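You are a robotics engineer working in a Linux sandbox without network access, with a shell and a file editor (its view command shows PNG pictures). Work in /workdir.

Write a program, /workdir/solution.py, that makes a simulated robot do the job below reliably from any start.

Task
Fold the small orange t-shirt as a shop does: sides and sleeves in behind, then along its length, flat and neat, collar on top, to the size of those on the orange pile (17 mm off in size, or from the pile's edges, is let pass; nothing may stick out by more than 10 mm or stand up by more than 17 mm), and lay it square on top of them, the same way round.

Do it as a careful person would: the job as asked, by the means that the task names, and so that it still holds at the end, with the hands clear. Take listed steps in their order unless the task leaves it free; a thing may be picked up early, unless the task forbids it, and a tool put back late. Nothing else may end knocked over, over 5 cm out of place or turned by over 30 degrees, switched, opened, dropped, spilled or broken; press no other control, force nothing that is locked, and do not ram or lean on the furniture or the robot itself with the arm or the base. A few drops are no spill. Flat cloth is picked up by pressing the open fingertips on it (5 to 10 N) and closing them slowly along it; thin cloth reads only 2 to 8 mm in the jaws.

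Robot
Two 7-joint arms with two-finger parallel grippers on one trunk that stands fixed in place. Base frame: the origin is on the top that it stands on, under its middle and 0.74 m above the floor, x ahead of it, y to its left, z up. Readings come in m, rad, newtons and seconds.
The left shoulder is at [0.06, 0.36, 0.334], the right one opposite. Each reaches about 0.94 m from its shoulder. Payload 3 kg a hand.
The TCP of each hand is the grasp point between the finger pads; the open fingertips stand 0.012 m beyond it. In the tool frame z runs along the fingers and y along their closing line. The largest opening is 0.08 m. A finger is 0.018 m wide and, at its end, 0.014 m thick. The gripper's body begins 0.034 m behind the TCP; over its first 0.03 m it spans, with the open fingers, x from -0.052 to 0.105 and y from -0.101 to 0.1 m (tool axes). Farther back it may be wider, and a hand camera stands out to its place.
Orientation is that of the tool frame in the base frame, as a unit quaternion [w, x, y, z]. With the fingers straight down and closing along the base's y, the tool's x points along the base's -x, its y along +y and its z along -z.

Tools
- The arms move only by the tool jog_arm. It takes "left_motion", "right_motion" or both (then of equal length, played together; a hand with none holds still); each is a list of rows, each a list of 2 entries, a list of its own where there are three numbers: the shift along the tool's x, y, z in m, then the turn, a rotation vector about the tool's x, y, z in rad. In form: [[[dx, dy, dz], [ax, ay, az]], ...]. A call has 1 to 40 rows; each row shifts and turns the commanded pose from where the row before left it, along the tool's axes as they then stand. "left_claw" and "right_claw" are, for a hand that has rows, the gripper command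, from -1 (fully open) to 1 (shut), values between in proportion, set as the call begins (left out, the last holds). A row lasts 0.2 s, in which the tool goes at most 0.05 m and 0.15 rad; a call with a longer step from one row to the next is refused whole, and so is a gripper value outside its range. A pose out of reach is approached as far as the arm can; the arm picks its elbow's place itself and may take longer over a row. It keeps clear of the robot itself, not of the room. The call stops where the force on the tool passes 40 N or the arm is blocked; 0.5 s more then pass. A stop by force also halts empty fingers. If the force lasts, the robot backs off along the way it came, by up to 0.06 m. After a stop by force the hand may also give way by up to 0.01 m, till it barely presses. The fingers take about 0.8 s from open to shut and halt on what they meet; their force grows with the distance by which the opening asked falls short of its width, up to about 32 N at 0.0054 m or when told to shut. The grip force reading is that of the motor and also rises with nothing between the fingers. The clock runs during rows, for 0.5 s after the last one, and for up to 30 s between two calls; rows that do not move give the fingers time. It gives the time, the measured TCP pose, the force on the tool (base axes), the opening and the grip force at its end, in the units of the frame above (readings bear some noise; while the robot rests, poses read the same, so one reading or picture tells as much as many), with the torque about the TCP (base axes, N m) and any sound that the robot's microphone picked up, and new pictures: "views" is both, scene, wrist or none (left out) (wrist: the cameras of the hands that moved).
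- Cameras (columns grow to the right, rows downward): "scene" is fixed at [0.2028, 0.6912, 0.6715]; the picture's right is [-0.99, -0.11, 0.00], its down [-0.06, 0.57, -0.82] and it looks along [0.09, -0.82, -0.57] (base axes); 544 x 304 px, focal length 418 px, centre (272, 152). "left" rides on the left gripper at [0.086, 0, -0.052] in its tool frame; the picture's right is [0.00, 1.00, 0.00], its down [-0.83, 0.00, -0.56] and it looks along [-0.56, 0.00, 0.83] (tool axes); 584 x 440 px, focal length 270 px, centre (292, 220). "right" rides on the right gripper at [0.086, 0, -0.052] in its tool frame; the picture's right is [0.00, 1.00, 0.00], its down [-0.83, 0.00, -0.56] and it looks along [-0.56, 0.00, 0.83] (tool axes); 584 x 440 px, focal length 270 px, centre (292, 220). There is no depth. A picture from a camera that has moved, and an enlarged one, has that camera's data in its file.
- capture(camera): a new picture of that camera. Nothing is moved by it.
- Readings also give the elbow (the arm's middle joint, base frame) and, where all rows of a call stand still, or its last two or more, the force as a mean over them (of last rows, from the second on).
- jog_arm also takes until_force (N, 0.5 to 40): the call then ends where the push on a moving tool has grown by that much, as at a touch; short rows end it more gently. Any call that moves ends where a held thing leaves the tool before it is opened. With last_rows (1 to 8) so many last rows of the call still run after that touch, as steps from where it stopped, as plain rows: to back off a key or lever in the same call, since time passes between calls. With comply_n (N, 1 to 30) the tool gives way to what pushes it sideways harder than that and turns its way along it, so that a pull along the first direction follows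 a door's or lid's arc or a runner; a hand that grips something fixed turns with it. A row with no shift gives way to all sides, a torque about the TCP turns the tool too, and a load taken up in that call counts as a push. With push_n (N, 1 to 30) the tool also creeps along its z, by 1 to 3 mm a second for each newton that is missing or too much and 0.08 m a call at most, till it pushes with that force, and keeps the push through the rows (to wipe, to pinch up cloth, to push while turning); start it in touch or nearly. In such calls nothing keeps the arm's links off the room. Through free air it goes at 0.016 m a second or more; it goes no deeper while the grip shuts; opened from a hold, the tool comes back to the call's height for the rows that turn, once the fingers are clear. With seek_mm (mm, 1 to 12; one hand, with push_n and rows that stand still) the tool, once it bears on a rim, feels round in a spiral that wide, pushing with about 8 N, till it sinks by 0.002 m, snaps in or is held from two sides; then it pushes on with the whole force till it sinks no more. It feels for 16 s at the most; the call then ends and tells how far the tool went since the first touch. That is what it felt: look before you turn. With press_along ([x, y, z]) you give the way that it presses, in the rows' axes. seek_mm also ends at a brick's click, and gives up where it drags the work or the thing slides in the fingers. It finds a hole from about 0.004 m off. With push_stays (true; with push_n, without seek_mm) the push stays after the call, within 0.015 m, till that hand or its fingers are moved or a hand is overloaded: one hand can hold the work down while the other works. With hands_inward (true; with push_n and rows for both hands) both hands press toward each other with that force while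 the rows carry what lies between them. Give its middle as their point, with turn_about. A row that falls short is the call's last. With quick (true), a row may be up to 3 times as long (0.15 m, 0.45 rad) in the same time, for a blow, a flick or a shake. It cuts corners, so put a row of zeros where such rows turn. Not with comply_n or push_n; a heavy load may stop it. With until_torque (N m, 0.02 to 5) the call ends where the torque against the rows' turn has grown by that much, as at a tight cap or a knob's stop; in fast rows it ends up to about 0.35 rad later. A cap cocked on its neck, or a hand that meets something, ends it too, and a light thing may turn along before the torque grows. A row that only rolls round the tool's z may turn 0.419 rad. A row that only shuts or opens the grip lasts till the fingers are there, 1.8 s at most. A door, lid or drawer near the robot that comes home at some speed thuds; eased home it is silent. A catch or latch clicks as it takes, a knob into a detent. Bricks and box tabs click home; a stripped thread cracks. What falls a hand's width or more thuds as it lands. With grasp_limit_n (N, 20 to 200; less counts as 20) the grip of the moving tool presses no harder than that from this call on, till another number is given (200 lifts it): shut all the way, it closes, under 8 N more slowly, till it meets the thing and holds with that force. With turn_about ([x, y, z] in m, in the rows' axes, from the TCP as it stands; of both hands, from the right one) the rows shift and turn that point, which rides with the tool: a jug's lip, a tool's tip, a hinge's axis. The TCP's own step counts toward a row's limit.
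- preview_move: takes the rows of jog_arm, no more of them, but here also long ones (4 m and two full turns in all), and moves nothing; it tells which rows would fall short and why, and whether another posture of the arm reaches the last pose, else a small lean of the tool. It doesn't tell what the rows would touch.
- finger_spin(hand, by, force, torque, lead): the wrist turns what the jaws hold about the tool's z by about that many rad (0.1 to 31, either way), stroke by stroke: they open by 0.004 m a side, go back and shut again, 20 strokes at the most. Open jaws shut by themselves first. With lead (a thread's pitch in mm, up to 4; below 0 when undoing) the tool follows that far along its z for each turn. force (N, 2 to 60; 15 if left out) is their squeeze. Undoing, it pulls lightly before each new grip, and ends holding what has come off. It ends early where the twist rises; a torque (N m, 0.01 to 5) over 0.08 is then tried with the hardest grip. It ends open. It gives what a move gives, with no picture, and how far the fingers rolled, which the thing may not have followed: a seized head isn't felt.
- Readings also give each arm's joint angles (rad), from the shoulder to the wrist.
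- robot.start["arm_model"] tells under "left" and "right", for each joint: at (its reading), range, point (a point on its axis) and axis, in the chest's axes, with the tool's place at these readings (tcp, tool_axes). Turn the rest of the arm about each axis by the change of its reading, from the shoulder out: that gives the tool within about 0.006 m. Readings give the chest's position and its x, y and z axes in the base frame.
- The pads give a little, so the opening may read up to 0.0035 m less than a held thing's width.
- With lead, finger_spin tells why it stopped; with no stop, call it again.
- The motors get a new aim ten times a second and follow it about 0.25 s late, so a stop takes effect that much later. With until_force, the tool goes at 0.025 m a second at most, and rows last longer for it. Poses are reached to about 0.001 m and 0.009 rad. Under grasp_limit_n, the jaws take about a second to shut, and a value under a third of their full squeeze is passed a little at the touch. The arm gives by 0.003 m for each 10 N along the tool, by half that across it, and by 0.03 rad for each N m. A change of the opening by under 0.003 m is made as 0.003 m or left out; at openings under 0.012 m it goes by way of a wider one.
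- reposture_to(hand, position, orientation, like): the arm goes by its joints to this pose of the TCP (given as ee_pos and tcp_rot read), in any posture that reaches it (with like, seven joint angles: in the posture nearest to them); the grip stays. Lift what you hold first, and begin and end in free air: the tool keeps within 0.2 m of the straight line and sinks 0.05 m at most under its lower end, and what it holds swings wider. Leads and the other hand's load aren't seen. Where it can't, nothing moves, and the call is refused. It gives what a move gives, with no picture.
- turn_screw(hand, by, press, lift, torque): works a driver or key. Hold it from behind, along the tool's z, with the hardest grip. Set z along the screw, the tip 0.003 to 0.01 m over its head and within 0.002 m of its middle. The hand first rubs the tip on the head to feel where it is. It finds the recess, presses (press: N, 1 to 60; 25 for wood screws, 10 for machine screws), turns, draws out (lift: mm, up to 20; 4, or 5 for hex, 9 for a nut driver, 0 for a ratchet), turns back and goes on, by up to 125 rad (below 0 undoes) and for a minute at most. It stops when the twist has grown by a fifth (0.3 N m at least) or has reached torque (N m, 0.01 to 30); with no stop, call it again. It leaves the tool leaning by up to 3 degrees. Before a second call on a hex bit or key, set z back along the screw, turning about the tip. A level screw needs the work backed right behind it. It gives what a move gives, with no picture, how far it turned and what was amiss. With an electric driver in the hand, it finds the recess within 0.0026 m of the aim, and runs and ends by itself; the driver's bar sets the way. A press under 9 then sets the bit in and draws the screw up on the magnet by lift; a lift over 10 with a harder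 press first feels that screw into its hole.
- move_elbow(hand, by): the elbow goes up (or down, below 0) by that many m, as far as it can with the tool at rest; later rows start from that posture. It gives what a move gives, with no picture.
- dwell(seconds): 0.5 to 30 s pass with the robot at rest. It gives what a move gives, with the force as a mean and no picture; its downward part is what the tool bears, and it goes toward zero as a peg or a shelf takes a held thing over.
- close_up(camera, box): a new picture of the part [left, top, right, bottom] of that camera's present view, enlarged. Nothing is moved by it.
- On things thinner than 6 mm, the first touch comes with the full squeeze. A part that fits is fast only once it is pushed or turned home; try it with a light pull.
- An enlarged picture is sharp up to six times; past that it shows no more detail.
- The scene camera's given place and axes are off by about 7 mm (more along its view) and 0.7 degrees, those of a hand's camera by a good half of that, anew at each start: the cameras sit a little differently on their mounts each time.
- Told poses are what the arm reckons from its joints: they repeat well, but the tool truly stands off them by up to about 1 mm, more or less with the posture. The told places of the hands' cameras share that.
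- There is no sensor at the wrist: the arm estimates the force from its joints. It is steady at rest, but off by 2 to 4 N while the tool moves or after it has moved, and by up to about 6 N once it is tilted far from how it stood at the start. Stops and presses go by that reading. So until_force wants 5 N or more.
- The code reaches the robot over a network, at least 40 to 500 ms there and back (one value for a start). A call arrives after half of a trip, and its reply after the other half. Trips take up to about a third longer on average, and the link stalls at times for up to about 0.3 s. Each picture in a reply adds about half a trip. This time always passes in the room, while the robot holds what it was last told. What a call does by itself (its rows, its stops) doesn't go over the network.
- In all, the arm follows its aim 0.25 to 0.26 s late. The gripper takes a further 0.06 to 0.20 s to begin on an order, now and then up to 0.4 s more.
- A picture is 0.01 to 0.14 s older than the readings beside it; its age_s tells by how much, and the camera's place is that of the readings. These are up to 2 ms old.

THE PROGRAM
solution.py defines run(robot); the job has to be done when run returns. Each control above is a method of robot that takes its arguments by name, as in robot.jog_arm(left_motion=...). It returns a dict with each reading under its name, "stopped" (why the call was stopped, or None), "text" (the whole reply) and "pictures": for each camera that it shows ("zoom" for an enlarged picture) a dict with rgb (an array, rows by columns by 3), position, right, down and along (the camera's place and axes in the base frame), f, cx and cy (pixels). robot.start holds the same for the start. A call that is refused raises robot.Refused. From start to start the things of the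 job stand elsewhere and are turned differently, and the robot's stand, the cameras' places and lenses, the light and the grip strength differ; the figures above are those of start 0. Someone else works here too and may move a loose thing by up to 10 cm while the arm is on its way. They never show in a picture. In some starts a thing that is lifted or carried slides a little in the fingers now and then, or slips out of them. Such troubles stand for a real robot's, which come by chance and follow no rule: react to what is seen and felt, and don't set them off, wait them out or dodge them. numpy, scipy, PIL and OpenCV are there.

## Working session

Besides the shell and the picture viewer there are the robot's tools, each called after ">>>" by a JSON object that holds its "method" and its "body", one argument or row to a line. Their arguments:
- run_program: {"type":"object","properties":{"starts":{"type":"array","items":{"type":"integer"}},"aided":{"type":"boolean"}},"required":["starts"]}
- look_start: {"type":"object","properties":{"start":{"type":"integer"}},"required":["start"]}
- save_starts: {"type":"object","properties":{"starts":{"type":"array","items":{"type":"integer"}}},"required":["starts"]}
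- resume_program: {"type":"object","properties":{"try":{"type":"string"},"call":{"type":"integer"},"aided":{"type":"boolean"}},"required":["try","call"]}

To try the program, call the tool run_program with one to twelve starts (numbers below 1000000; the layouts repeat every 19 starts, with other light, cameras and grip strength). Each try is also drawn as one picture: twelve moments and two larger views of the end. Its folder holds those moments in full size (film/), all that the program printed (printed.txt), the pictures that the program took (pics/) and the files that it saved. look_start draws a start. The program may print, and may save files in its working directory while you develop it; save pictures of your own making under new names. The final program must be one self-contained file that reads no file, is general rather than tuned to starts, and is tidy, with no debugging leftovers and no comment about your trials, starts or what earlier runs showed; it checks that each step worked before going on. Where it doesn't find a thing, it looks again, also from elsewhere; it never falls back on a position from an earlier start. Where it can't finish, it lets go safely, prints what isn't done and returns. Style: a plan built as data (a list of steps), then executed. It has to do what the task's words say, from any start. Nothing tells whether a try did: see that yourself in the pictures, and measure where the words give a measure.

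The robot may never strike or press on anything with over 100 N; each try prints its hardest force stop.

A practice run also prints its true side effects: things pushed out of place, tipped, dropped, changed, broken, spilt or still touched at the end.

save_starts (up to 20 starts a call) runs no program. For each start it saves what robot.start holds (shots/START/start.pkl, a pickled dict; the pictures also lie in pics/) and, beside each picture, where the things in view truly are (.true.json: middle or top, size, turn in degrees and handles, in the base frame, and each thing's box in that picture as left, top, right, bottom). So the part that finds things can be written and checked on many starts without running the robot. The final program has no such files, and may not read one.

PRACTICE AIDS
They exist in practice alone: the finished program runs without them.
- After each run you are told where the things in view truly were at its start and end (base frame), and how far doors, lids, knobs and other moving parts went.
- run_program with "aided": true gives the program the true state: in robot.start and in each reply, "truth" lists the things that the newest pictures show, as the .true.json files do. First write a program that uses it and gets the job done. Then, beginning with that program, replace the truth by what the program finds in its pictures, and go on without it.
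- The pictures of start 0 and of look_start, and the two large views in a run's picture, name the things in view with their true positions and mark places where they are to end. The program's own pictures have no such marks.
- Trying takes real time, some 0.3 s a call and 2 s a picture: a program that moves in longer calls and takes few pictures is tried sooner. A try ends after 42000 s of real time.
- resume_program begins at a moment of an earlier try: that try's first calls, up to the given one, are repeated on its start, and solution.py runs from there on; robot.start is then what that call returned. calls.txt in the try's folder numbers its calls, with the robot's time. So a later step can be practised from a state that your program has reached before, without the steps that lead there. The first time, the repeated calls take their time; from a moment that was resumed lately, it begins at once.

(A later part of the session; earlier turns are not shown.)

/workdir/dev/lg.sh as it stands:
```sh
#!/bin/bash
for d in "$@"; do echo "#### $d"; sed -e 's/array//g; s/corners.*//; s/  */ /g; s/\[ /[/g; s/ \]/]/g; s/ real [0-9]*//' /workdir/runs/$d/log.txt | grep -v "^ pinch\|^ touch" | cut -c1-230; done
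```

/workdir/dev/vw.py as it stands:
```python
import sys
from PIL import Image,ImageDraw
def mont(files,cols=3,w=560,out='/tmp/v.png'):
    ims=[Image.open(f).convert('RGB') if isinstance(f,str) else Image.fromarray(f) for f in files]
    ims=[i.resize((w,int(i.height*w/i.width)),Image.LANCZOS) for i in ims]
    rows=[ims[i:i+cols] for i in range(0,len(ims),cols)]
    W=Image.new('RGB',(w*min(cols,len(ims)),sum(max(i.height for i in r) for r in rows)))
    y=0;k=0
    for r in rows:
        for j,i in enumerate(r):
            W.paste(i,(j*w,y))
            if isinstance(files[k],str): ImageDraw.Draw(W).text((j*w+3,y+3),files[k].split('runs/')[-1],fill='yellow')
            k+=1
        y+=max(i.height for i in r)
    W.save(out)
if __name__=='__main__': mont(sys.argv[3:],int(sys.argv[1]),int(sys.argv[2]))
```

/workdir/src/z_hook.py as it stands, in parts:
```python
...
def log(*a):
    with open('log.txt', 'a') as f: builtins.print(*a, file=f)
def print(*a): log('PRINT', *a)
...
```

```bash
cd /workdir; dev/lg.sh 031_start0 031_start2 031_start3 | grep -v "^ pic"
```

```text
#### 031_start0
STEP survey call 0 t=0
STEP bring_into_reach call 5 t=7
STEP pick_up call 12 t=18
PRINT Could not pick it up by a sleeve: no cloth in the right hand.
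STEP bring_into_reach call 23 t=35
STEP pick_up call 30 t=46
STEP make_room call 39 t=61 ('r', 0.002)
STEP draw_out call 49 t=81 ('r', 0.002)
STEP take_hem_corner call 51 t=88 ('r', 0.002)
PRINT Could not take the corner of its hem: the right hand does not hold a corner.
STEP pick_up call 60 t=103
STEP make_room call 69 t=118 ('r', 0.0018)
STEP draw_out call 69 t=118 ('r', 0.0018)
STEP take_hem_corner call 71 t=124 ('r', 0.0018)
STEP lay_doubled call 77 t=132 ('l', 0.0032) ('r', 0.0018)
STEP take_other_sleeve call 84 t=148 ('l', 0.003)
 note 87 jog_arm ['right hand out of reach, approached as far as the arm can: row 4 (row 4: the arm would meet the other arm; short by 0.023 m and 0.035 rad)']
 note 89 jog_arm ['right hand out of reach, approached as far as the arm can: row 1 (row 1: the arm would meet the other arm; short by 0.011 m and 0.105 rad)']
 note 91 jog_arm ['right hand out of reach, approached as far as the arm can: row 1 (row 1: the arm would meet the other arm; short by 0.028 m and 0.035 rad)']
 note 92 jog_arm ['right hand out of reach, approached as far as the arm can: row 1 (row 1: the arm would meet the other arm; short by 0.025 m and 0.0 rad)']
PRINT Could not take the other sleeve: the right hand did not get to its place.
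STEP pick_up call 99 t=167
STEP make_room call 108 t=185 ('r', 0.0022)
STEP draw_out call 108 t=185 ('r', 0.0022)
STEP take_hem_corner call 110 t=191 ('r', 0.0022)
STEP lay_doubled call 116 t=199 ('l', 0.0035) ('r', 0.0022)
 note 118 jog_arm ["stopped in row 22 (right hand): the force on the tool changed by as much as was asked; the commanded pose now lies on the row's line, as far along as the tool got"]
STEP take_other_sleeve call 123 t=220 ('l', 0.0032)
PRINT Could not take the other sleeve: the left hand does not hold the hem.
STEP pick_up call 132 t=233
STEP make_room call 141 t=248 ('r', 0.0025)
STEP draw_out call 141 t=248 ('r', 0.0025)
STEP take_hem_corner call 143 t=254 ('r', 0.0025)
PRINT Could not take the corner of its hem: the right hand does not hold a corner.
STEP pick_up call 152 t=268
STEP make_room call 161 t=282 ('r', 0.003)
STEP draw_out call 161 t=282 ('r', 0.003)
STEP take_hem_corner call 163 t=289 ('r', 0.0027)
STEP lay_doubled call 169 t=296 ('l', 0.002) ('r', 0.003)
STEP take_other_sleeve call 176 t=314 ('l', 0.002)
STEP lay_flat call 182 t=321 ('l', 0.002) ('r', 0.0025)
STEP take_free_side call 187 t=337
 flat [0.468 -0.142 0.] 175.1 [0.014 -0.122] [0.328 -0.249] the fold is crooked
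PRINT Laying the shirt anew: the fold is crooked
STEP lay_flat call 196 t=351 ('l', 0.0025) ('r', 0.003)
STEP take_free_side call 201 t=366
STOPPED
END
#### 031_start2
STEP survey call 0 t=0
STEP bring_into_reach call 5 t=9
STEP pick_up call 7 t=12
PRINT Could not pick it up by a sleeve: no cloth in the right hand.
STEP bring_into_reach call 18 t=32
STEP pick_up call 20 t=35
PRINT Could not pick it up by a sleeve: no cloth in the right hand.
STEP bring_into_reach call 31 t=55
STEP pick_up call 33 t=58
STEP make_room call 42 t=75 ('r', 0.0015)
STEP draw_out call 42 t=75 ('r', 0.0015)
STEP take_hem_corner call 44 t=83 ('r', 0.0015)
PRINT Could not take the corner of its hem: the right hand does not hold a corner.
STEP pick_up call 53 t=101
STEP make_room call 62 t=120 ('r', 0.0028)
STEP draw_out call 62 t=120 ('r', 0.0028)
STEP take_hem_corner call 64 t=127 ('r', 0.0028)
STEP lay_doubled call 70 t=137 ('l', 0.0034) ('r', 0.0028)
STEP take_other_sleeve call 77 t=156 ('l', 0.0034)
STEP lay_flat call 83 t=165 ('l', 0.0034) ('r', 0.0031)
STEP take_free_side call 88 t=183
 flat [0.467 -0.211 0.] 165.9 [-0.011 -0.094] [0.273 -0.223] its length is off, the fold is crooked, the fold is off its line, the sleeve is not spread
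PRINT Laying the shirt anew: its length is off, the fold is crooked, the fold is off its line, the sleeve is not spread
STEP lay_flat call 97 t=202 ('l', 0.0028) ('r', 0.0025)
STEP take_free_side call 102 t=224
 flat [0.482 -0.17 0.] 174.6 [0.01 -0.158] [0.323 -0.241] it lies face up, its length is off
PRINT Laying the shirt anew: it lies face up, its length is off
STEP lay_flat call 111 t=242 ('l', 0.0025) ('r', 0.0025)
STEP take_free_side call 116 t=259
 flat [0.478 -0.174 0.] 171.1 [0.003 -0.147] [0.307 -0.237] 
 note 125 jog_arm ['stopped in row 1 (right hand): the force on the tool passed its limit at 46 N (the readings are from after the stop); the commanded pose is now the measured one']
STEP fold_second_side call 125 t=276 ('l', 0.0025) ('r', 0.035)
STEP fold_hem_up call 129 t=286
 strip [0.489 -0.283 0.] 170.9 [0.416 0.27]
PRINT Could not fold it along its length: the sides are folded to a width of 0.270 m.
 snap fail open 0.71 top 0.045 
STOPPED
END
#### 031_start3
STEP survey call 0 t=0
STEP bring_into_reach call 5 t=9
STEP pick_up call 7 t=12
STEP make_room call 16 t=28 ('r', 0.0018)
STEP draw_out call 26 t=54 ('r', 0.0018)
STEP take_hem_corner call 28 t=62 ('r', 0.0018)
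STEP lay_doubled call 34 t=71 ('l', 0.0021) ('r', 0.0018)
STEP take_other_sleeve call 41 t=89 ('l', 0.0018)
 note 44 jog_arm ['right hand out of reach, approached as far as the arm can: row 3 (row 3: the arm would meet the other arm; short by 0.014 m and 0.0 rad)']
 note 45 jog_arm ['right hand out of reach, approached as far as the arm can: row 2 (row 2: the arm would meet the other arm; short by 0.006 m and 0.0 rad)']
PRINT Could not take the other sleeve: the right hand did not get to its place.
STEP pick_up call 52 t=108
STEP make_room call 61 t=126 ('r', 0.0024)
STEP draw_out call 61 t=126 ('r', 0.0024)
STEP take_hem_corner call 63 t=133 ('r', 0.0024)
STEP lay_doubled call 69 t=143 ('l', 0.0024) ('r', 0.0024)
STEP take_other_sleeve call 76 t=160 ('l', 0.0024)
STEP lay_flat call 82 t=169 ('l', 0.0024) ('r', 0.0028)
STEP take_free_side call 87 t=192
 flat [0.49 -0.191 0.] 169.5 [0.013 -0.153] [0.33 -0.241] it lies face up, the fold is crooked
PRINT Laying the shirt anew: it lies face up, the fold is crooked
STEP lay_flat call 96 t=209 ('l', 0.0024) ('r', 0.0024)
STEP take_free_side call 101 t=230
 flat [0.483 -0.169 0.] 172.9 [0.028 -0.174] [0.32 -0.233] its length is off, the fold is crooked, the hem's corner is tucked in
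PRINT Laying the shirt anew: its length is off, the fold is crooked, the hem's corner is tucked in
STEP lay_flat call 110 t=247 ('l', 0.0024) ('r', 0.0024)
STEP take_free_side call 115 t=269
 flat [0.487 -0.17 0.] 171.9 [0.019 -0.147] [0.29 -0.232] it lies face up, the fold is crooked
PRINT Laying the shirt anew: it lies face up, the fold is crooked
STEP lay_flat call 124 t=285 ('l', 0.0024) ('r', 0.0021)
STEP take_free_side call 129 t=302
 flat [0.481 -0.165 0.] 174.6 [0.033 -0.159] [0.343 -0.204] the fold is crooked, the hem's corner is tucked in
PRINT Laying the shirt anew: the fold is crooked, the hem's corner is tucked in
STEP lay_flat call 138 t=321 ('l', 0.0024) ('r', 0.0024)
STEP take_free_side call 143 t=339
 flat [0.476 -0.163 0.] 171.8 [0.024 -0.162] [0.331 -0.202] it lies face up, its length is off, the fold is crooked, the sleeve is not spread
PRINT Laying the shirt anew: it lies face up, its length is off, the fold is crooked, the sleeve is not spread
STEP lay_flat call 152 t=356 ('l', 0.0024) ('r', 0.0024)
STEP take_free_side call 157 t=373
 flat [0.485 -0.168 0.] 172.5 [0.03 -0.154] [0.337 -0.22] the fold is crooked, the hem's corner is tucked in
PRINT Laying the shirt anew: the fold is crooked, the hem's corner is tucked in
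STEP lay_flat call 166 t=391 ('l', 0.0032) ('r', 0.0032)
STEP take_free_side call 171 t=409
 flat [0.475 -0.162 0.] 169.4 [0.013 -0.15] [0.319 -0.214] its length is off
PRINT Laying the shirt anew: its length is off
STEP lay_flat call 180 t=426 ('l', 0.0024) ('r', 0.0024)
STEP take_free_side call 185 t=443
STOPPED
END
```

```bash
cd /workdir; dev/lg.sh 031_start5 031_start15 031_start18 | grep -v "^ pic" | grep -v "STEP \(make_room\|draw_out\|lay_doubled\|survey\|bring\)"
```

```text
#### 031_start5
STEP pick_up call 7 t=12
PRINT Could not pick it up by a sleeve: no cloth in the right hand.
STEP pick_up call 20 t=33
PRINT Could not pick it up by a sleeve: no cloth in the right hand.
STEP pick_up call 33 t=55
PRINT Could not pick it up by a sleeve: no cloth in the right hand.
STEP pick_up call 46 t=77
PRINT Could not pick it up by a sleeve: no cloth in the right hand.
STEP pick_up call 59 t=100
PRINT Could not pick it up by a sleeve: no cloth in the right hand.
STEP pick_up call 72 t=122
STEP take_hem_corner call 83 t=146 ('r', 0.0022)
PRINT Could not take the corner of its hem: the right hand does not hold a corner.
STEP pick_up call 92 t=165
STEP take_hem_corner call 103 t=189 ('r', 0.0019)
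STEP take_other_sleeve call 116 t=218 ('l', 0.0026)
STEP lay_flat call 122 t=227 ('l', 0.0026) ('r', 0.0026)
STEP take_free_side call 127 t=245
 flat [0.502 -0.157 0.] 172.4 [0.136 -0.205] [0.358 -0.161] its length is off, the fold is crooked, the hem's corner is tucked in, the sleeve is not spread
PRINT Laying the shirt anew: its length is off, the fold is crooked, the hem's corner is tucked in, the sleeve is not spread
STEP lay_flat call 136 t=262 ('l', 0.003) ('r', 0.0022)
STEP take_free_side call 141 t=280
 flat [0.43 -0.136 0.] 177.7 [0.002 -0.203] [0.176 -0.23] its length is off, the fold is crooked, the fold is off its line, the sleeve is not spread
PRINT Could not take the other side: the shirt has not opened out.
STEP pick_up call 147 t=293
STEP take_hem_corner call 158 t=317 ('r', 0.003)
 note 166 jog_arm ["stopped in row 27 (right hand): the force on the tool changed by as much as was asked; the commanded pose now lies on the row's line, as far along as the tool got"]
STEP take_other_sleeve call 171 t=346 ('l', 0.0033)
PRINT Could not take the other sleeve: the left hand does not hold the hem.
PRINT Not done: take the other sleeve; lay it flat and fold one side in; take the other side; fold the other side in; fold it along its length; turn the folded shirt; bring the pile within reach; lay the shirt on the pile; square 
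END
#### 031_start15
STEP pick_up call 7 t=12
STEP take_hem_corner call 18 t=34 ('r', 0.0017)
STEP take_other_sleeve call 38 t=70 ('l', 0.003)
 note 41 jog_arm ['right hand out of reach, approached as far as the arm can: row 3 (row 3: the arm would meet the other arm; short by 0.031 m and 0.017 rad)']
 note 42 jog_arm ['right hand out of reach, approached as far as the arm can: row 2 (row 2: the arm would meet the other arm; short by 0.019 m and 0.0 rad)']
PRINT Could not take the other sleeve: the right hand did not get to its place.
STEP pick_up call 49 t=88
PRINT Could not pick it up by a sleeve: no cloth in the right hand.
STEP pick_up call 62 t=111
STEP take_hem_corner call 73 t=134 ('r', 0.003)
PRINT Could not take the corner of its hem: no cloth in the left hand.
STEP pick_up call 100 t=177
STEP take_hem_corner call 111 t=199 ('r', 0.0023)
STEP take_other_sleeve call 124 t=226 ('l', 0.003)
STEP lay_flat call 130 t=235 ('l', 0.003) ('r', 0.0026)
STEP take_free_side call 135 t=252
 flat [0.492 -0.146 0.] 170.1 [0.004 -0.133] [0.296 -0.237] it lies face up, its length is off
PRINT Laying the shirt anew: it lies face up, its length is off
STEP lay_flat call 144 t=268 ('l', 0.0026) ('r', 0.003)
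STEP take_free_side call 149 t=286
 flat [0.476 -0.118 0.] 175.7 [0.021 -0.155] [0.301 -0.233] 
STEP fold_second_side call 158 t=302 ('l', 0.0026) ('r', 0.0026)
STEP fold_hem_up call 162 t=312
 strip [0.447 -0.218 0.] 178.0 [0.413 0.186]
STEP turn_packet call 177 t=344
 strip [0.295 -0.212 0.] 178.1 [0.247 0.19]
STEP fetch_board call 186 t=366
STEP lay_on_pile call 197 t=393
 strip [0.265 -0.106 0.] 250.1 [0.249 0.212]
STEP square_up call 212 t=436
STOPPED
END
#### 031_start18
STEP pick_up call 12 t=21
PRINT Could not pick it up by a sleeve: no cloth in the right hand.
STEP pick_up call 30 t=54
STEP take_hem_corner call 51 t=102 ('r', 0.0021)
PRINT Could not take the corner of its hem: the right hand does not hold a corner.
STEP pick_up call 60 t=118
STEP take_hem_corner call 71 t=142 ('r', 0.0023)
 note 79 jog_arm ["stopped in row 22 (right hand): the force on the tool changed by as much as was asked; the commanded pose now lies on the row's line, as far along as the tool got"]
STEP take_other_sleeve call 84 t=169 ('l', 0.0039)
 note 87 jog_arm ['right hand out of reach, approached as far as the arm can: row 3 (row 3: the arm would meet the other arm; short by 0.032 m and 0.052 rad)']
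 note 88 jog_arm ['right hand out of reach, approached as far as the arm can: row 2 (row 2: the arm would meet the other arm; short by 0.011 m and 0.0 rad)']
PRINT Could not take the other sleeve: the right hand did not get to its place.
STEP pick_up call 95 t=192
STEP take_hem_corner call 106 t=218 ('r', 0.0018)
 note 114 jog_arm ["stopped in row 11 (right hand): the force on the tool changed by as much as was asked; the commanded pose now lies on the row's line, as far along as the tool got"]
STEP take_other_sleeve call 119 t=242 ('l', 0.0034)
PRINT Could not take the other sleeve: the left hand does not hold the hem.
STEP pick_up call 128 t=258
STEP take_hem_corner call 139 t=282 ('r', 0.0036)
 note 147 jog_arm ["stopped in row 27 (right hand): the force on the tool changed by as much as was asked; the commanded pose now lies on the row's line, as far along as the tool got"]
STEP take_other_sleeve call 152 t=310 ('l', 0.0031)
STEP lay_flat call 158 t=319 ('l', 0.0031) ('r', 0.001)
 note 159 jog_arm ['right hand out of reach, approached as far as the arm can: row 3 (row 3: the arm would meet the other arm; short by 0.012 m and 0.0 rad)']
PRINT Could not lay it flat and fold one side in: the left hand did not get to its place.
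STEP pick_up call 165 t=335
STEP take_hem_corner call 176 t=360 ('r', 0.0023)
STOPPED
END
```

```bash
cd /workdir; for k in 5 2; do grep "pinch\|touch\|pic .*pick_up" runs/031_start$k/log.txt | head -12 | sed -e 's/array//g; s/  */ /g' | cut -c1-250; done; python3 dev/tc.py 6 270 runs/031_start5/*pick_up.pkl runs/031_start2/0[3-9]*pick_up.pkl >/dev/null
```

```text
 pic 03_pick_up open 0.22 top 0.065 corners [[ 0.33 -0.323 0.003] [ 0.318 -0.263 0.002] [ 0.391 -0.254 0.001] [ 0.199 -0.277 0.002] [ 0.302 -0.214 0.002]]
 pic 04_pick_up open 0.22 top 0.065 corners [[ 0.33 -0.323 0.003] [ 0.318 -0.263 0.002] [ 0.391 -0.254 0.001] [ 0.199 -0.277 0.002] [ 0.302 -0.214 0.002]]
 pinch {'r': (([ 0.206, -0.285, 0. ]), 88)}
 touch 15 ('r', ([ 0.208, -0.285, 0.02 ]), 0.0, [0.2, 1.6, 6.2]) gap 0.550
 pic 06_pick_up open 0.22 top 0.063 corners [[ 0.354 -0.326 0.002] [ 0.345 -0.26 0.002] [ 0.421 -0.252 0.001] [ 0.226 -0.276 0.002] [ 0.33 -0.214 0.002]]
 pic 07_pick_up open 0.22 top 0.063 corners [[ 0.354 -0.326 0.002] [ 0.345 -0.26 0.002] [ 0.421 -0.252 0.001] [ 0.226 -0.276 0.002] [ 0.33 -0.214 0.002]]
 pinch {'r': (([ 0.234, -0.284, 0. ]), 85)}
 touch 28 ('r', ([ 0.237, -0.283, 0.021]), 0.0, [0.8, 1.3, 7.3]) gap 0.528
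 pic 09_pick_up open 0.23 top 0.063 corners [[ 0.38 -0.326 0.002] [ 0.372 -0.26 0.002] [ 0.45 -0.252 0.001] [ 0.252 -0.279 0.003] [ 0.357 -0.214 0.002]]
 pic 10_pick_up open 0.23 top 0.063 corners [[ 0.38 -0.326 0.002] [ 0.372 -0.26 0.002] [ 0.45 -0.252 0.001] [ 0.252 -0.279 0.003] [ 0.357 -0.214 0.002]]
 pinch {'r': (([ 0.262, -0.286, 0. ]), 85)}
 touch 41 ('r', ([ 0.264, -0.286, 0.022]), 0.0, [1.0, 0.8, 6.7]) gap 0.511
 pic 03_pick_up open 0.22 top 0.065 corners [[ 0.349 -0.2 0.003] [ 0.304 -0.157 0.002] [ 0.361 -0.109 0.001] [ 0.215 -0.236 0.001] [ 0.264 -0.127 0.002]]
 pic 04_pick_up open 0.22 top 0.065 corners [[ 0.349 -0.2 0.003] [ 0.304 -0.157 0.002] [ 0.361 -0.109 0.001] [ 0.215 -0.236 0.001] [ 0.264 -0.127 0.002]]
 pinch {'r': (([ 0.228, -0.238, 0. ]), -57)}
 touch 15 ('r', ([ 0.231, -0.238, 0.019]), 0.0, [-0.4, -0.1, 6.0]) gap 0.503
 pic 06_pick_up open 0.22 top 0.064 corners [[ 0.371 -0.187 0.002] [ 0.327 -0.139 0.002] [ 0.385 -0.091 0.001] [ 0.238 -0.219 0.002] [ 0.288 -0.108 0.002]]
 pic 07_pick_up open 0.22 top 0.064 corners [[ 0.371 -0.187 0.002] [ 0.327 -0.139 0.002] [ 0.385 -0.091 0.001] [ 0.238 -0.219 0.002] [ 0.288 -0.108 0.002]]
 pinch {'r': (([ 0.252, -0.22 , 0. ]), -60)}
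 touch 28 ('r', ([ 0.254, -0.219, 0.021]), 0.0, [2.5, -1.8, 6.2]) gap 0.472
 pic 09_pick_up open 0.23 top 0.064 corners [[ 0.394 -0.172 0.002] [ 0.35 -0.122 0.002] [ 0.409 -0.072 0.001] [ 0.26 -0.206 0.003] [ 0.311 -0.093 0.002]]
 pic 10_pick_up open 0.23 top 0.064 corners [[ 0.394 -0.172 0.002] [ 0.35 -0.122 0.002] [ 0.409 -0.072 0.001] [ 0.26 -0.206 0.003] [ 0.311 -0.093 0.002]]
 pinch {'r': (([ 0.275, -0.204, 0. ]), -61)}
 touch 41 ('r', ([ 0.276, -0.203, 0.021]), 0.0015, [-0.3, 0.3, 7.3]) gap 0.445
```

View /tmp/v.png

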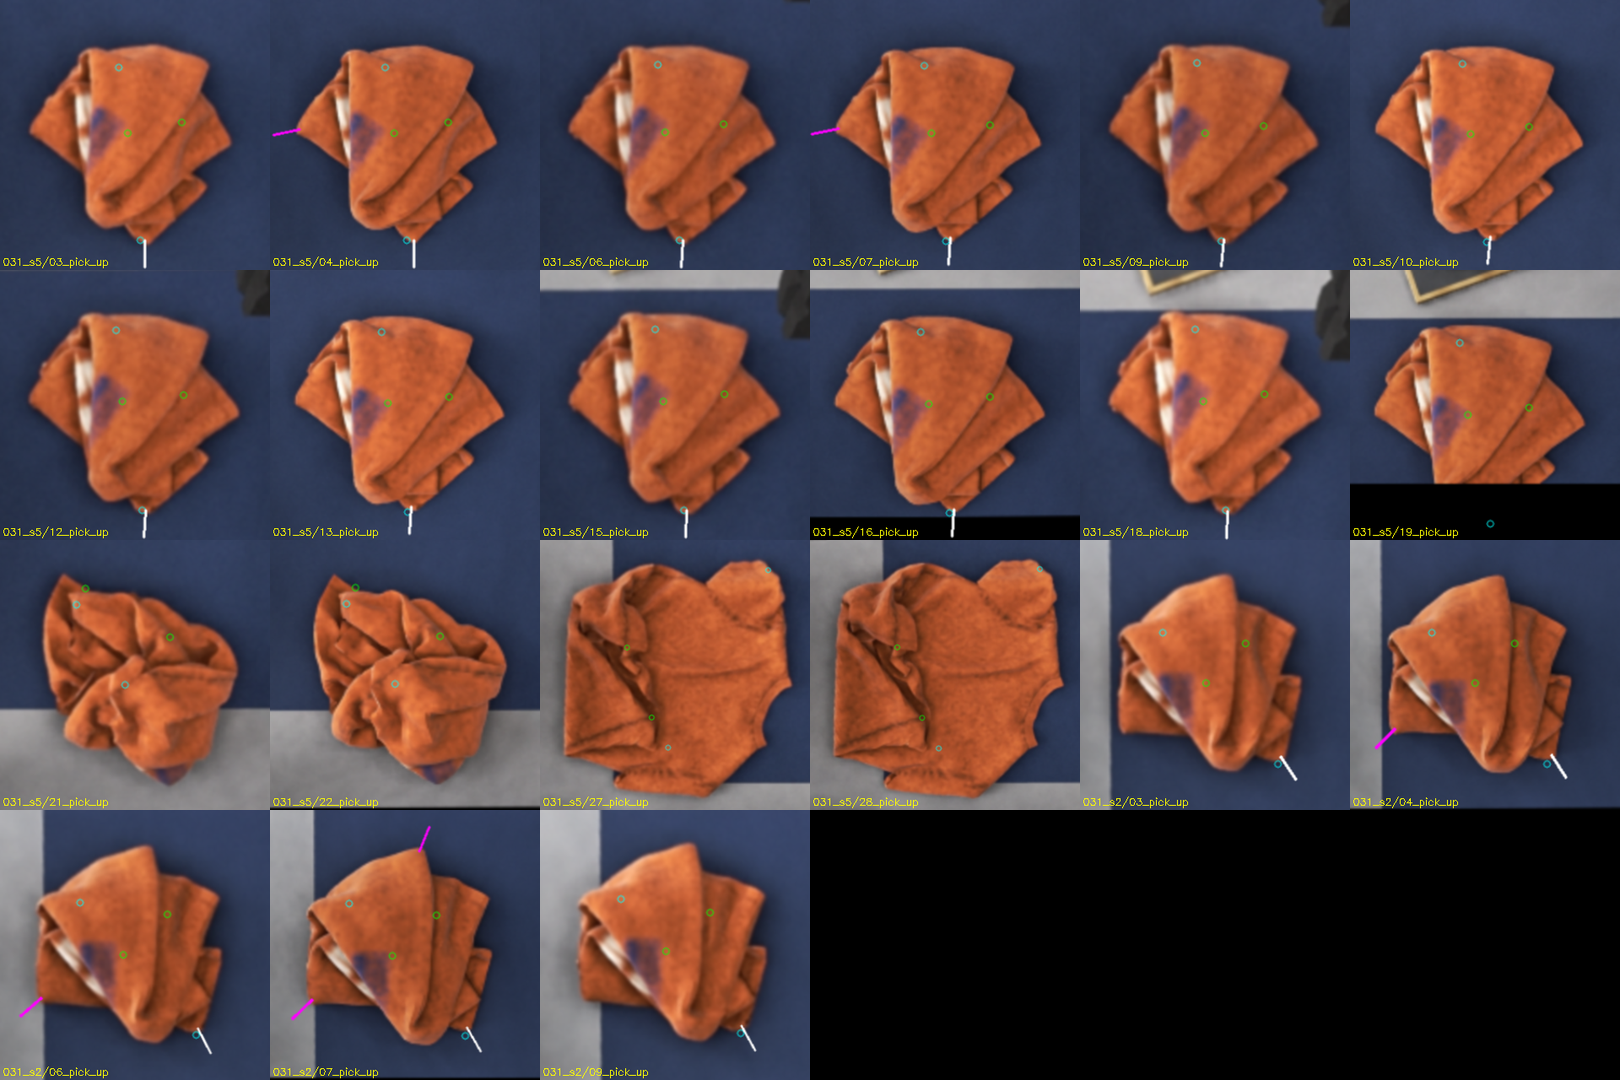

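```bash
cd /workdir; python3 dev/v2.py 6 300 o 0.27 -0.2 0.27 0.006 runs/031_start*/*take_hem_corner.pkl; ls runs/031_start*/*take_hem_corner.pkl | wc -l; python3 - <<'E'
import re,glob,numpy as np
for f in sorted(glob.glob('/workdir/runs/031_start*/log.txt')):
    for l in open(f):
        if 'take_hem_corner open' in l:
            P=np.array([float(x) for x in re.findall(r'-?\d+\.\d*',l.split('corners')[1])]).reshape(-1,3)
            d=np.linalg.norm(P-[0.1,-0.35,0.19],axis=1); print(f[14:25],l.split()[1][:2],(d*1000).astype(int))
E
```

```text
22
031_start0/ 10 [259 217 157 254 162]
031_start0/ 13 [ 24 207 443 303 383]
031_start0/ 18 [302 221 165 222 203]
031_start0/ 22 [ 82 218 284 231 287]
031_start0/ 25 [362 282  73 290 159]
031_start15 05 [315 419 421  50 234]
031_start15 06 [323 431 430  50 241]
031_start15 13 [216  67 232 469 329]
031_start15 14 [221  67 234 483 334]
031_start15 15 [222  67 234 485 335]
031_start15 18 [274 415 369  38 248]
031_start18 10 [286 202 140 221 167]
031_start18 13 [ 53 192 266 303 305]
031_start18 17 [339 270 108 257 170]
031_start18 21 [ 70 186 326 216 292]
031_start2/ 11 [181 211 277 187 215]
031_start2/ 14 [412 311  18 354 215]
031_start3/ 07 [320 393 428  21 243]
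031_start3/ 11 [225 422 360  19 220]
031_start5/ 20 [270 212 140 246 154]
031_start5/ 23 [ 39 211 371 239 310]
031_start5/ 29 [195  91 188 322 236]
```

View /tmp/v.png

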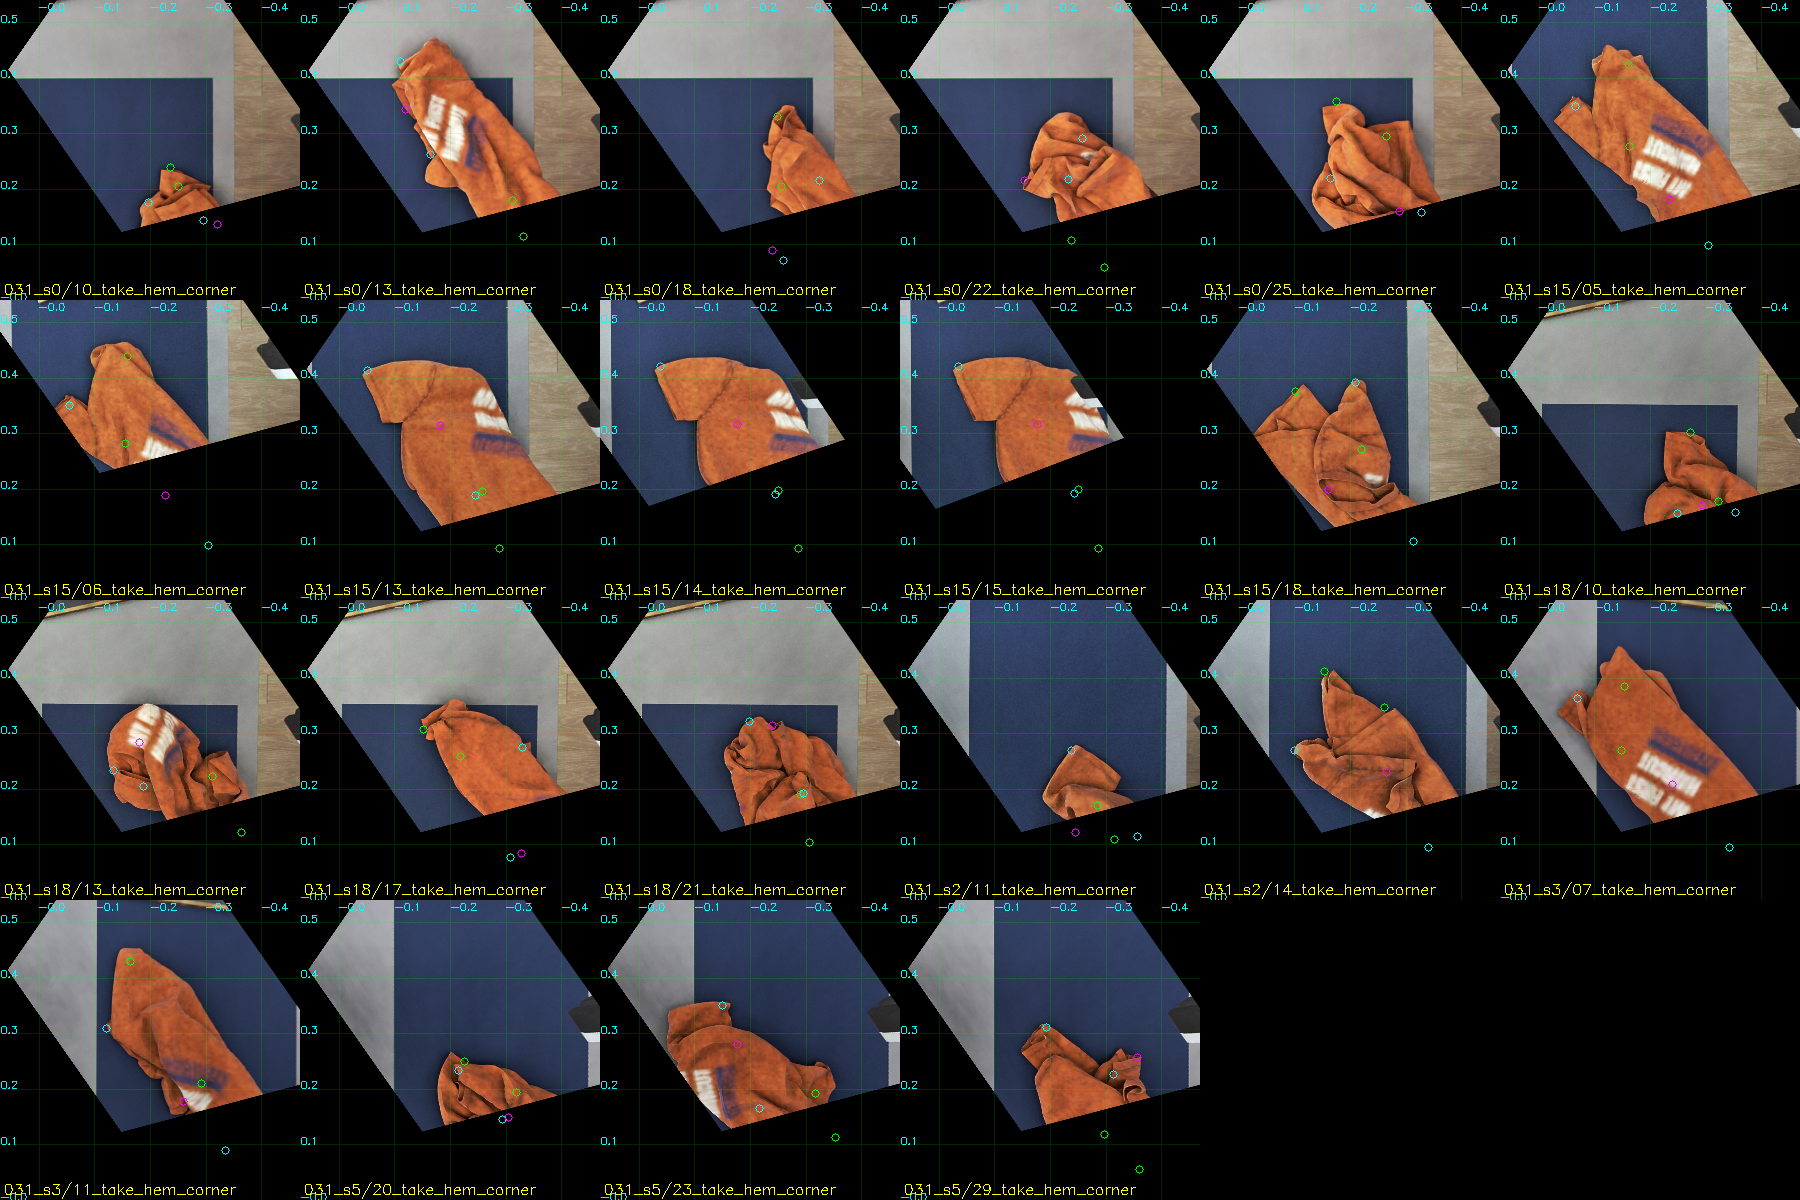

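```bash
cd /workdir; python3 dev/v2.py 5 340 o 0.33 -0.2 0.27 0.006 runs/031_start*/*take_other_sleeve.pkl; grep -h -A2 "pic .*take_other_sleeve" runs/031_start{3,15}/log.txt | sed -e 's/array//g; s/  */ /g' | cut -c1-220
```

```text
 pic 08_take_other_sleeve open 0.45 top 0.112 corners [[ 0.302 -0.223 0.002] [ 0.43 -0.004 0.006] [ 0.325 -0.035 0.006] [ 0.444 -0.451 0.01 ] [ 0.358 -0.281 0.002]]
 pinch {'r': (([ 0.336, -0.031, 0. ]), 42)}
 note 44 jog_arm ['right hand out of reach, approached as far as the arm can: row 3 (row 3: the arm would meet the other arm; short by 0.014 m and 0.0 rad)']
--
 pic 12_take_other_sleeve open 0.54 top 0.116 corners [[ 0.327 -0.201 0.005] [ 0.475 -0.057 0.089] [ 0.227 -0.115 0.003] [ 0.424 -0.425 0.034] [ 0.325 -0.35 0.002]]
 pinch {'r': (([ 0.238, -0.109, 0. ]), 56)}
 touch 82 ('r', ([ 0.239, -0.109, 0.015]), 0.0028, [1.1, -0.2, 6.1]) gap 0.236
--
 pic 07_take_other_sleeve open 0.43 top 0.117 corners [[ 0.3 -0.226 0.002] [ 0.478 -0. 0.011] [ 0.334 -0.023 0.002] [ 0.499 -0.398 -0.087] [ 0.366 -0.276 0.003]]
 pinch {'r': (([ 0.341, -0.022, 0. ]), 42)}
 note 41 jog_arm ['right hand out of reach, approached as far as the arm can: row 3 (row 3: the arm would meet the other arm; short by 0.031 m and 0.017 rad)']
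--
 pic 19_take_other_sleeve open 0.41 top 0.121 corners [[ 0.445 -0.147 0.001] [ 0.462 -0.057 0.115] [ 0.245 -0.144 0.001] [ 0.457 -0.317 0.035] [ 0.366 -0.354 -0.018]]
 pinch {'r': (([ 0.249, -0.138, 0. ]), 55)}
 touch 130 ('r', ([ 0.25 , -0.138, 0.015]), 0.0026, [1.2, 0.8, 4.5]) gap 0.234
```

View /tmp/v.png

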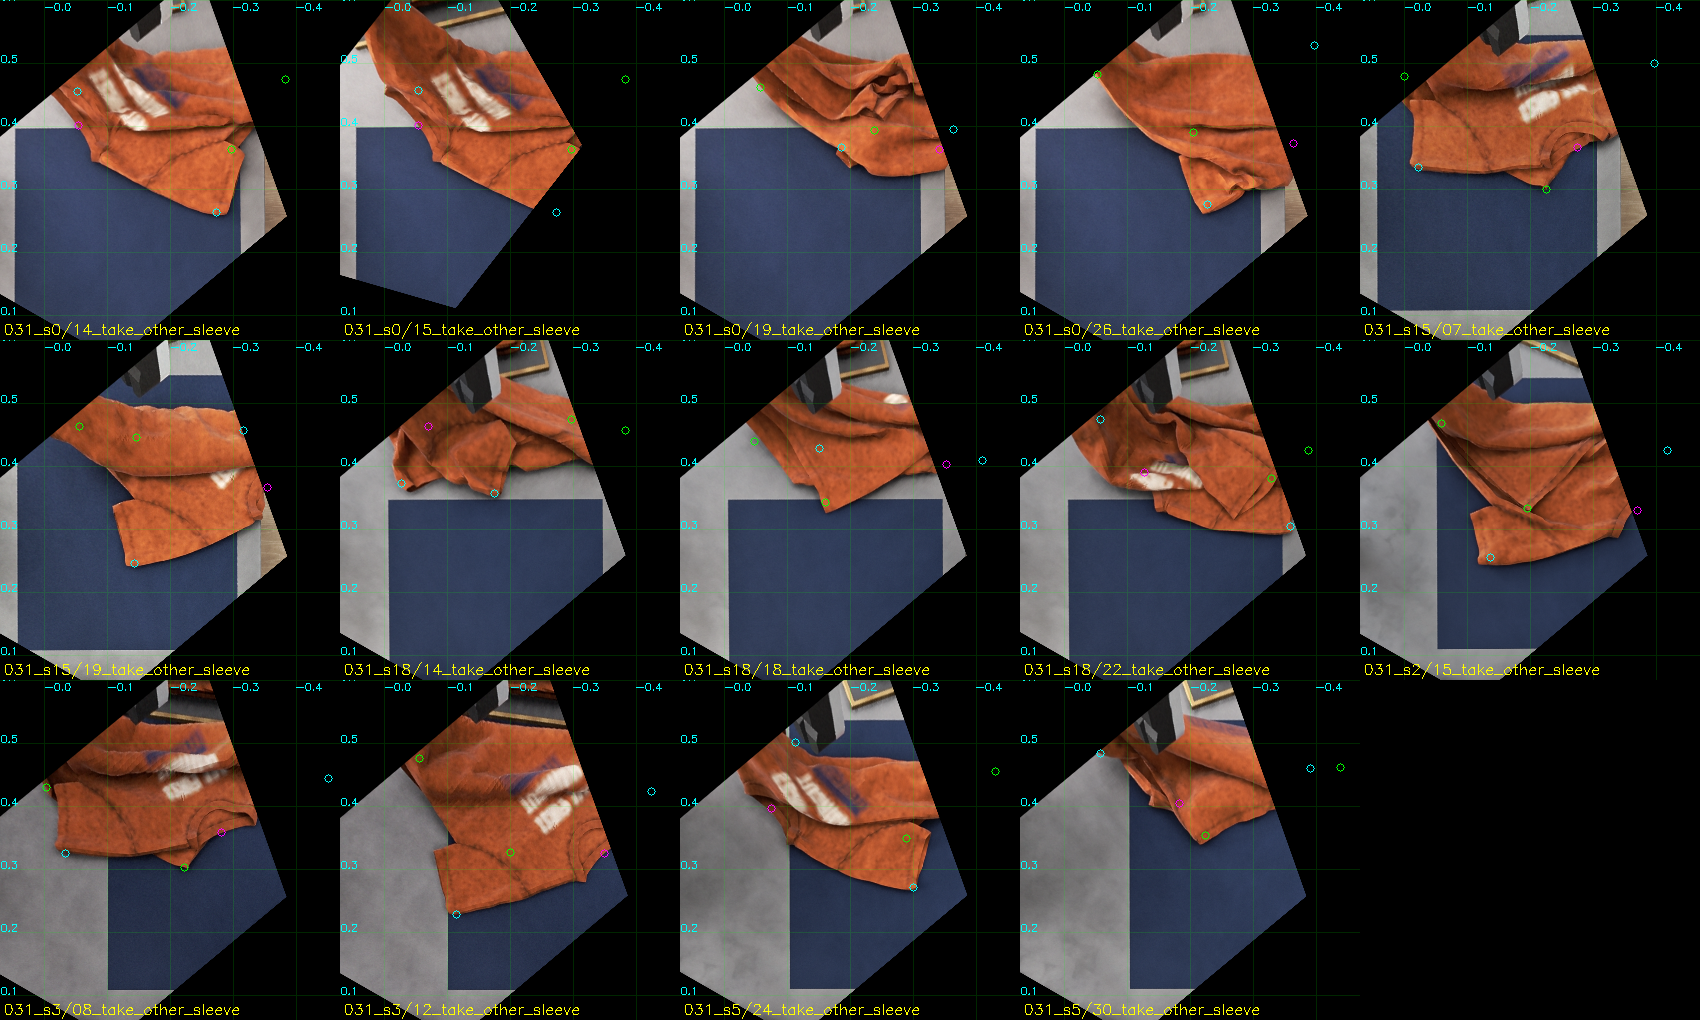

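```bash
cd /workdir; python3 dev/v2.py 5 380 o 0.28 -0.18 0.25 0.006 runs/031_start{3,15,2,0}/*take_free_side.pkl
```

```text
(no output)
```

View /tmp/v.png

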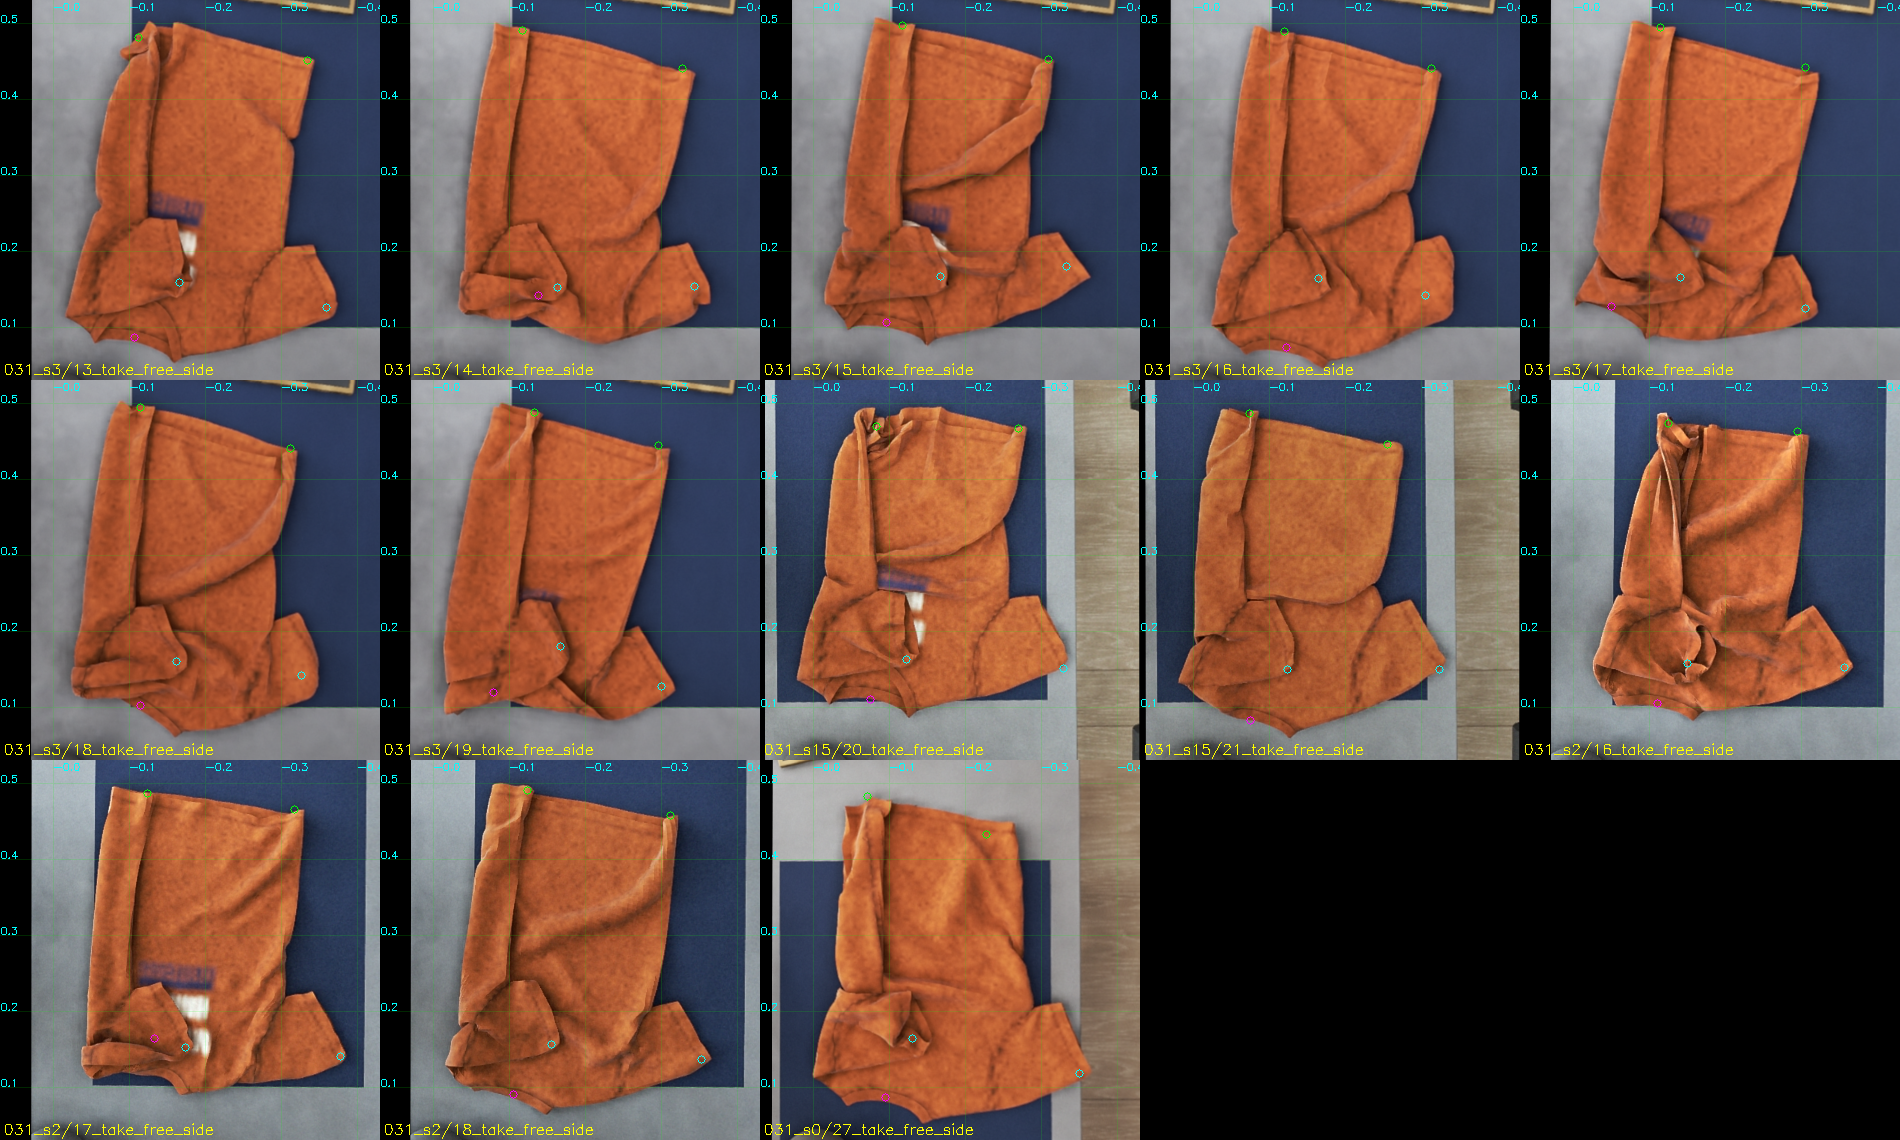

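```bash
cd /workdir; grep -h -B2 "touch" runs/031_start{3,15}/log.txt | sed -e 's/array//g; s/  */ /g' | cut -c1-220 | awk 'NR<=3'; grep -h -B2 "touch" runs/031_start15/log.txt | sed -e 's/array//g; s/  */ /g' | cut -c1-220 | head -8; grep "touch" runs/031_start*/log.txt | python3 -c "
import sys,re
for l in sys.stdin:
    for m in re.finditer(r\"\('(.)', array\(\[([^\]]*)\]\), ([\d.]+),\",l):
        p=[float(x) for x in m.group(2).split(',')]
        if p[2]<0.06 and float(m.group(3))<0.02: print('%.3f:%s'%(p[2],'MISS' if float(m.group(3))<0.0006 else 'ok'))
" | sort | uniq -c
```

```text
 pic 04_pick_up open 0.21 top 0.065 corners [[ 0.377 -0.281 0.003] [ 0.327 -0.244 0.002] [ 0.378 -0.19 0.001] [ 0.248 -0.333 0.002] [ 0.284 -0.218 0.002]]
 pinch {'r': (([ 0.259, -0.339, 0. ]), -51)}
 touch 15 ('r', ([ 0.261, -0.339, 0.019]), 0.0018, [1.6, 1.8, 5.9]) gap 0.551
 pic 04_pick_up open 0.22 top 0.065 corners [[ 0.337 -0.147 0.003] [ 0.305 -0.094 0.002] [ 0.372 -0.062 0.001] [ 0.198 -0.147 0.002] [ 0.274 -0.054 0.002]]
 pinch {'r': (([ 0.206, -0.153, 0. ]), -74)}
 touch 15 ('r', ([ 0.206, -0.152, 0.019]), 0.0017, [1.5, -0.2, 6.1]) gap 0.475
--
 pic 05_take_hem_corner open 0.36 top 0.178 corners [[ 0.276 -0.163 0.007] [ 0.424 -0.161 0.002] [ 0.348 -0.066 0.001] [ 0.098 -0.305 0.168] [ 0.181 -0.235 0.002]]
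 pinch {'l': (([ 0.448, -0.124, 0. ]), -68)}
 touch 24 ('l', ([ 0.448, -0.124, 0.02 ]), 0.0, [-0.9, 0.0, 5.7]) gap 0.393
 pic 06_take_hem_corner open 0.36 top 0.178 corners [[ 0.282 -0.156 0.006] [ 0.438 -0.159 0.002] [ 0.351 -0.055 0.001] [ 0.098 -0.305 0.168] [ 0.189 -0.228 0.002]]
      1 0.014:ok
     35 0.015:ok
      2 0.016:MISS
      8 0.016:ok
      1 0.017:MISS
      7 0.017:ok
      5 0.018:ok
      2 0.019:MISS
      7 0.019:ok
      2 0.020:MISS
      2 0.020:ok
      2 0.021:MISS
      2 0.021:ok
      3 0.022:MISS
      2 0.022:ok
      2 0.023:MISS
      1 0.024:ok
```

```bash
cd /workdir; python3 dev/v2.py 1 700 o 0.24 -0.29 0.07 0.003 runs/031_start5/04_pick_up.pkl; cp /tmp/v.png /tmp/a.png; python3 dev/v2.py 1 700 o 0.28 -0.32 0.07 0.003 runs/031_start3/04_pick_up.pkl; python3 -c "
import cv2,numpy as np
cv2.imwrite('/tmp/v.png',np.hstack([cv2.imread('/tmp/a.png'),cv2.imread('/tmp/v.png')]))"
```

```text
(no output)
```

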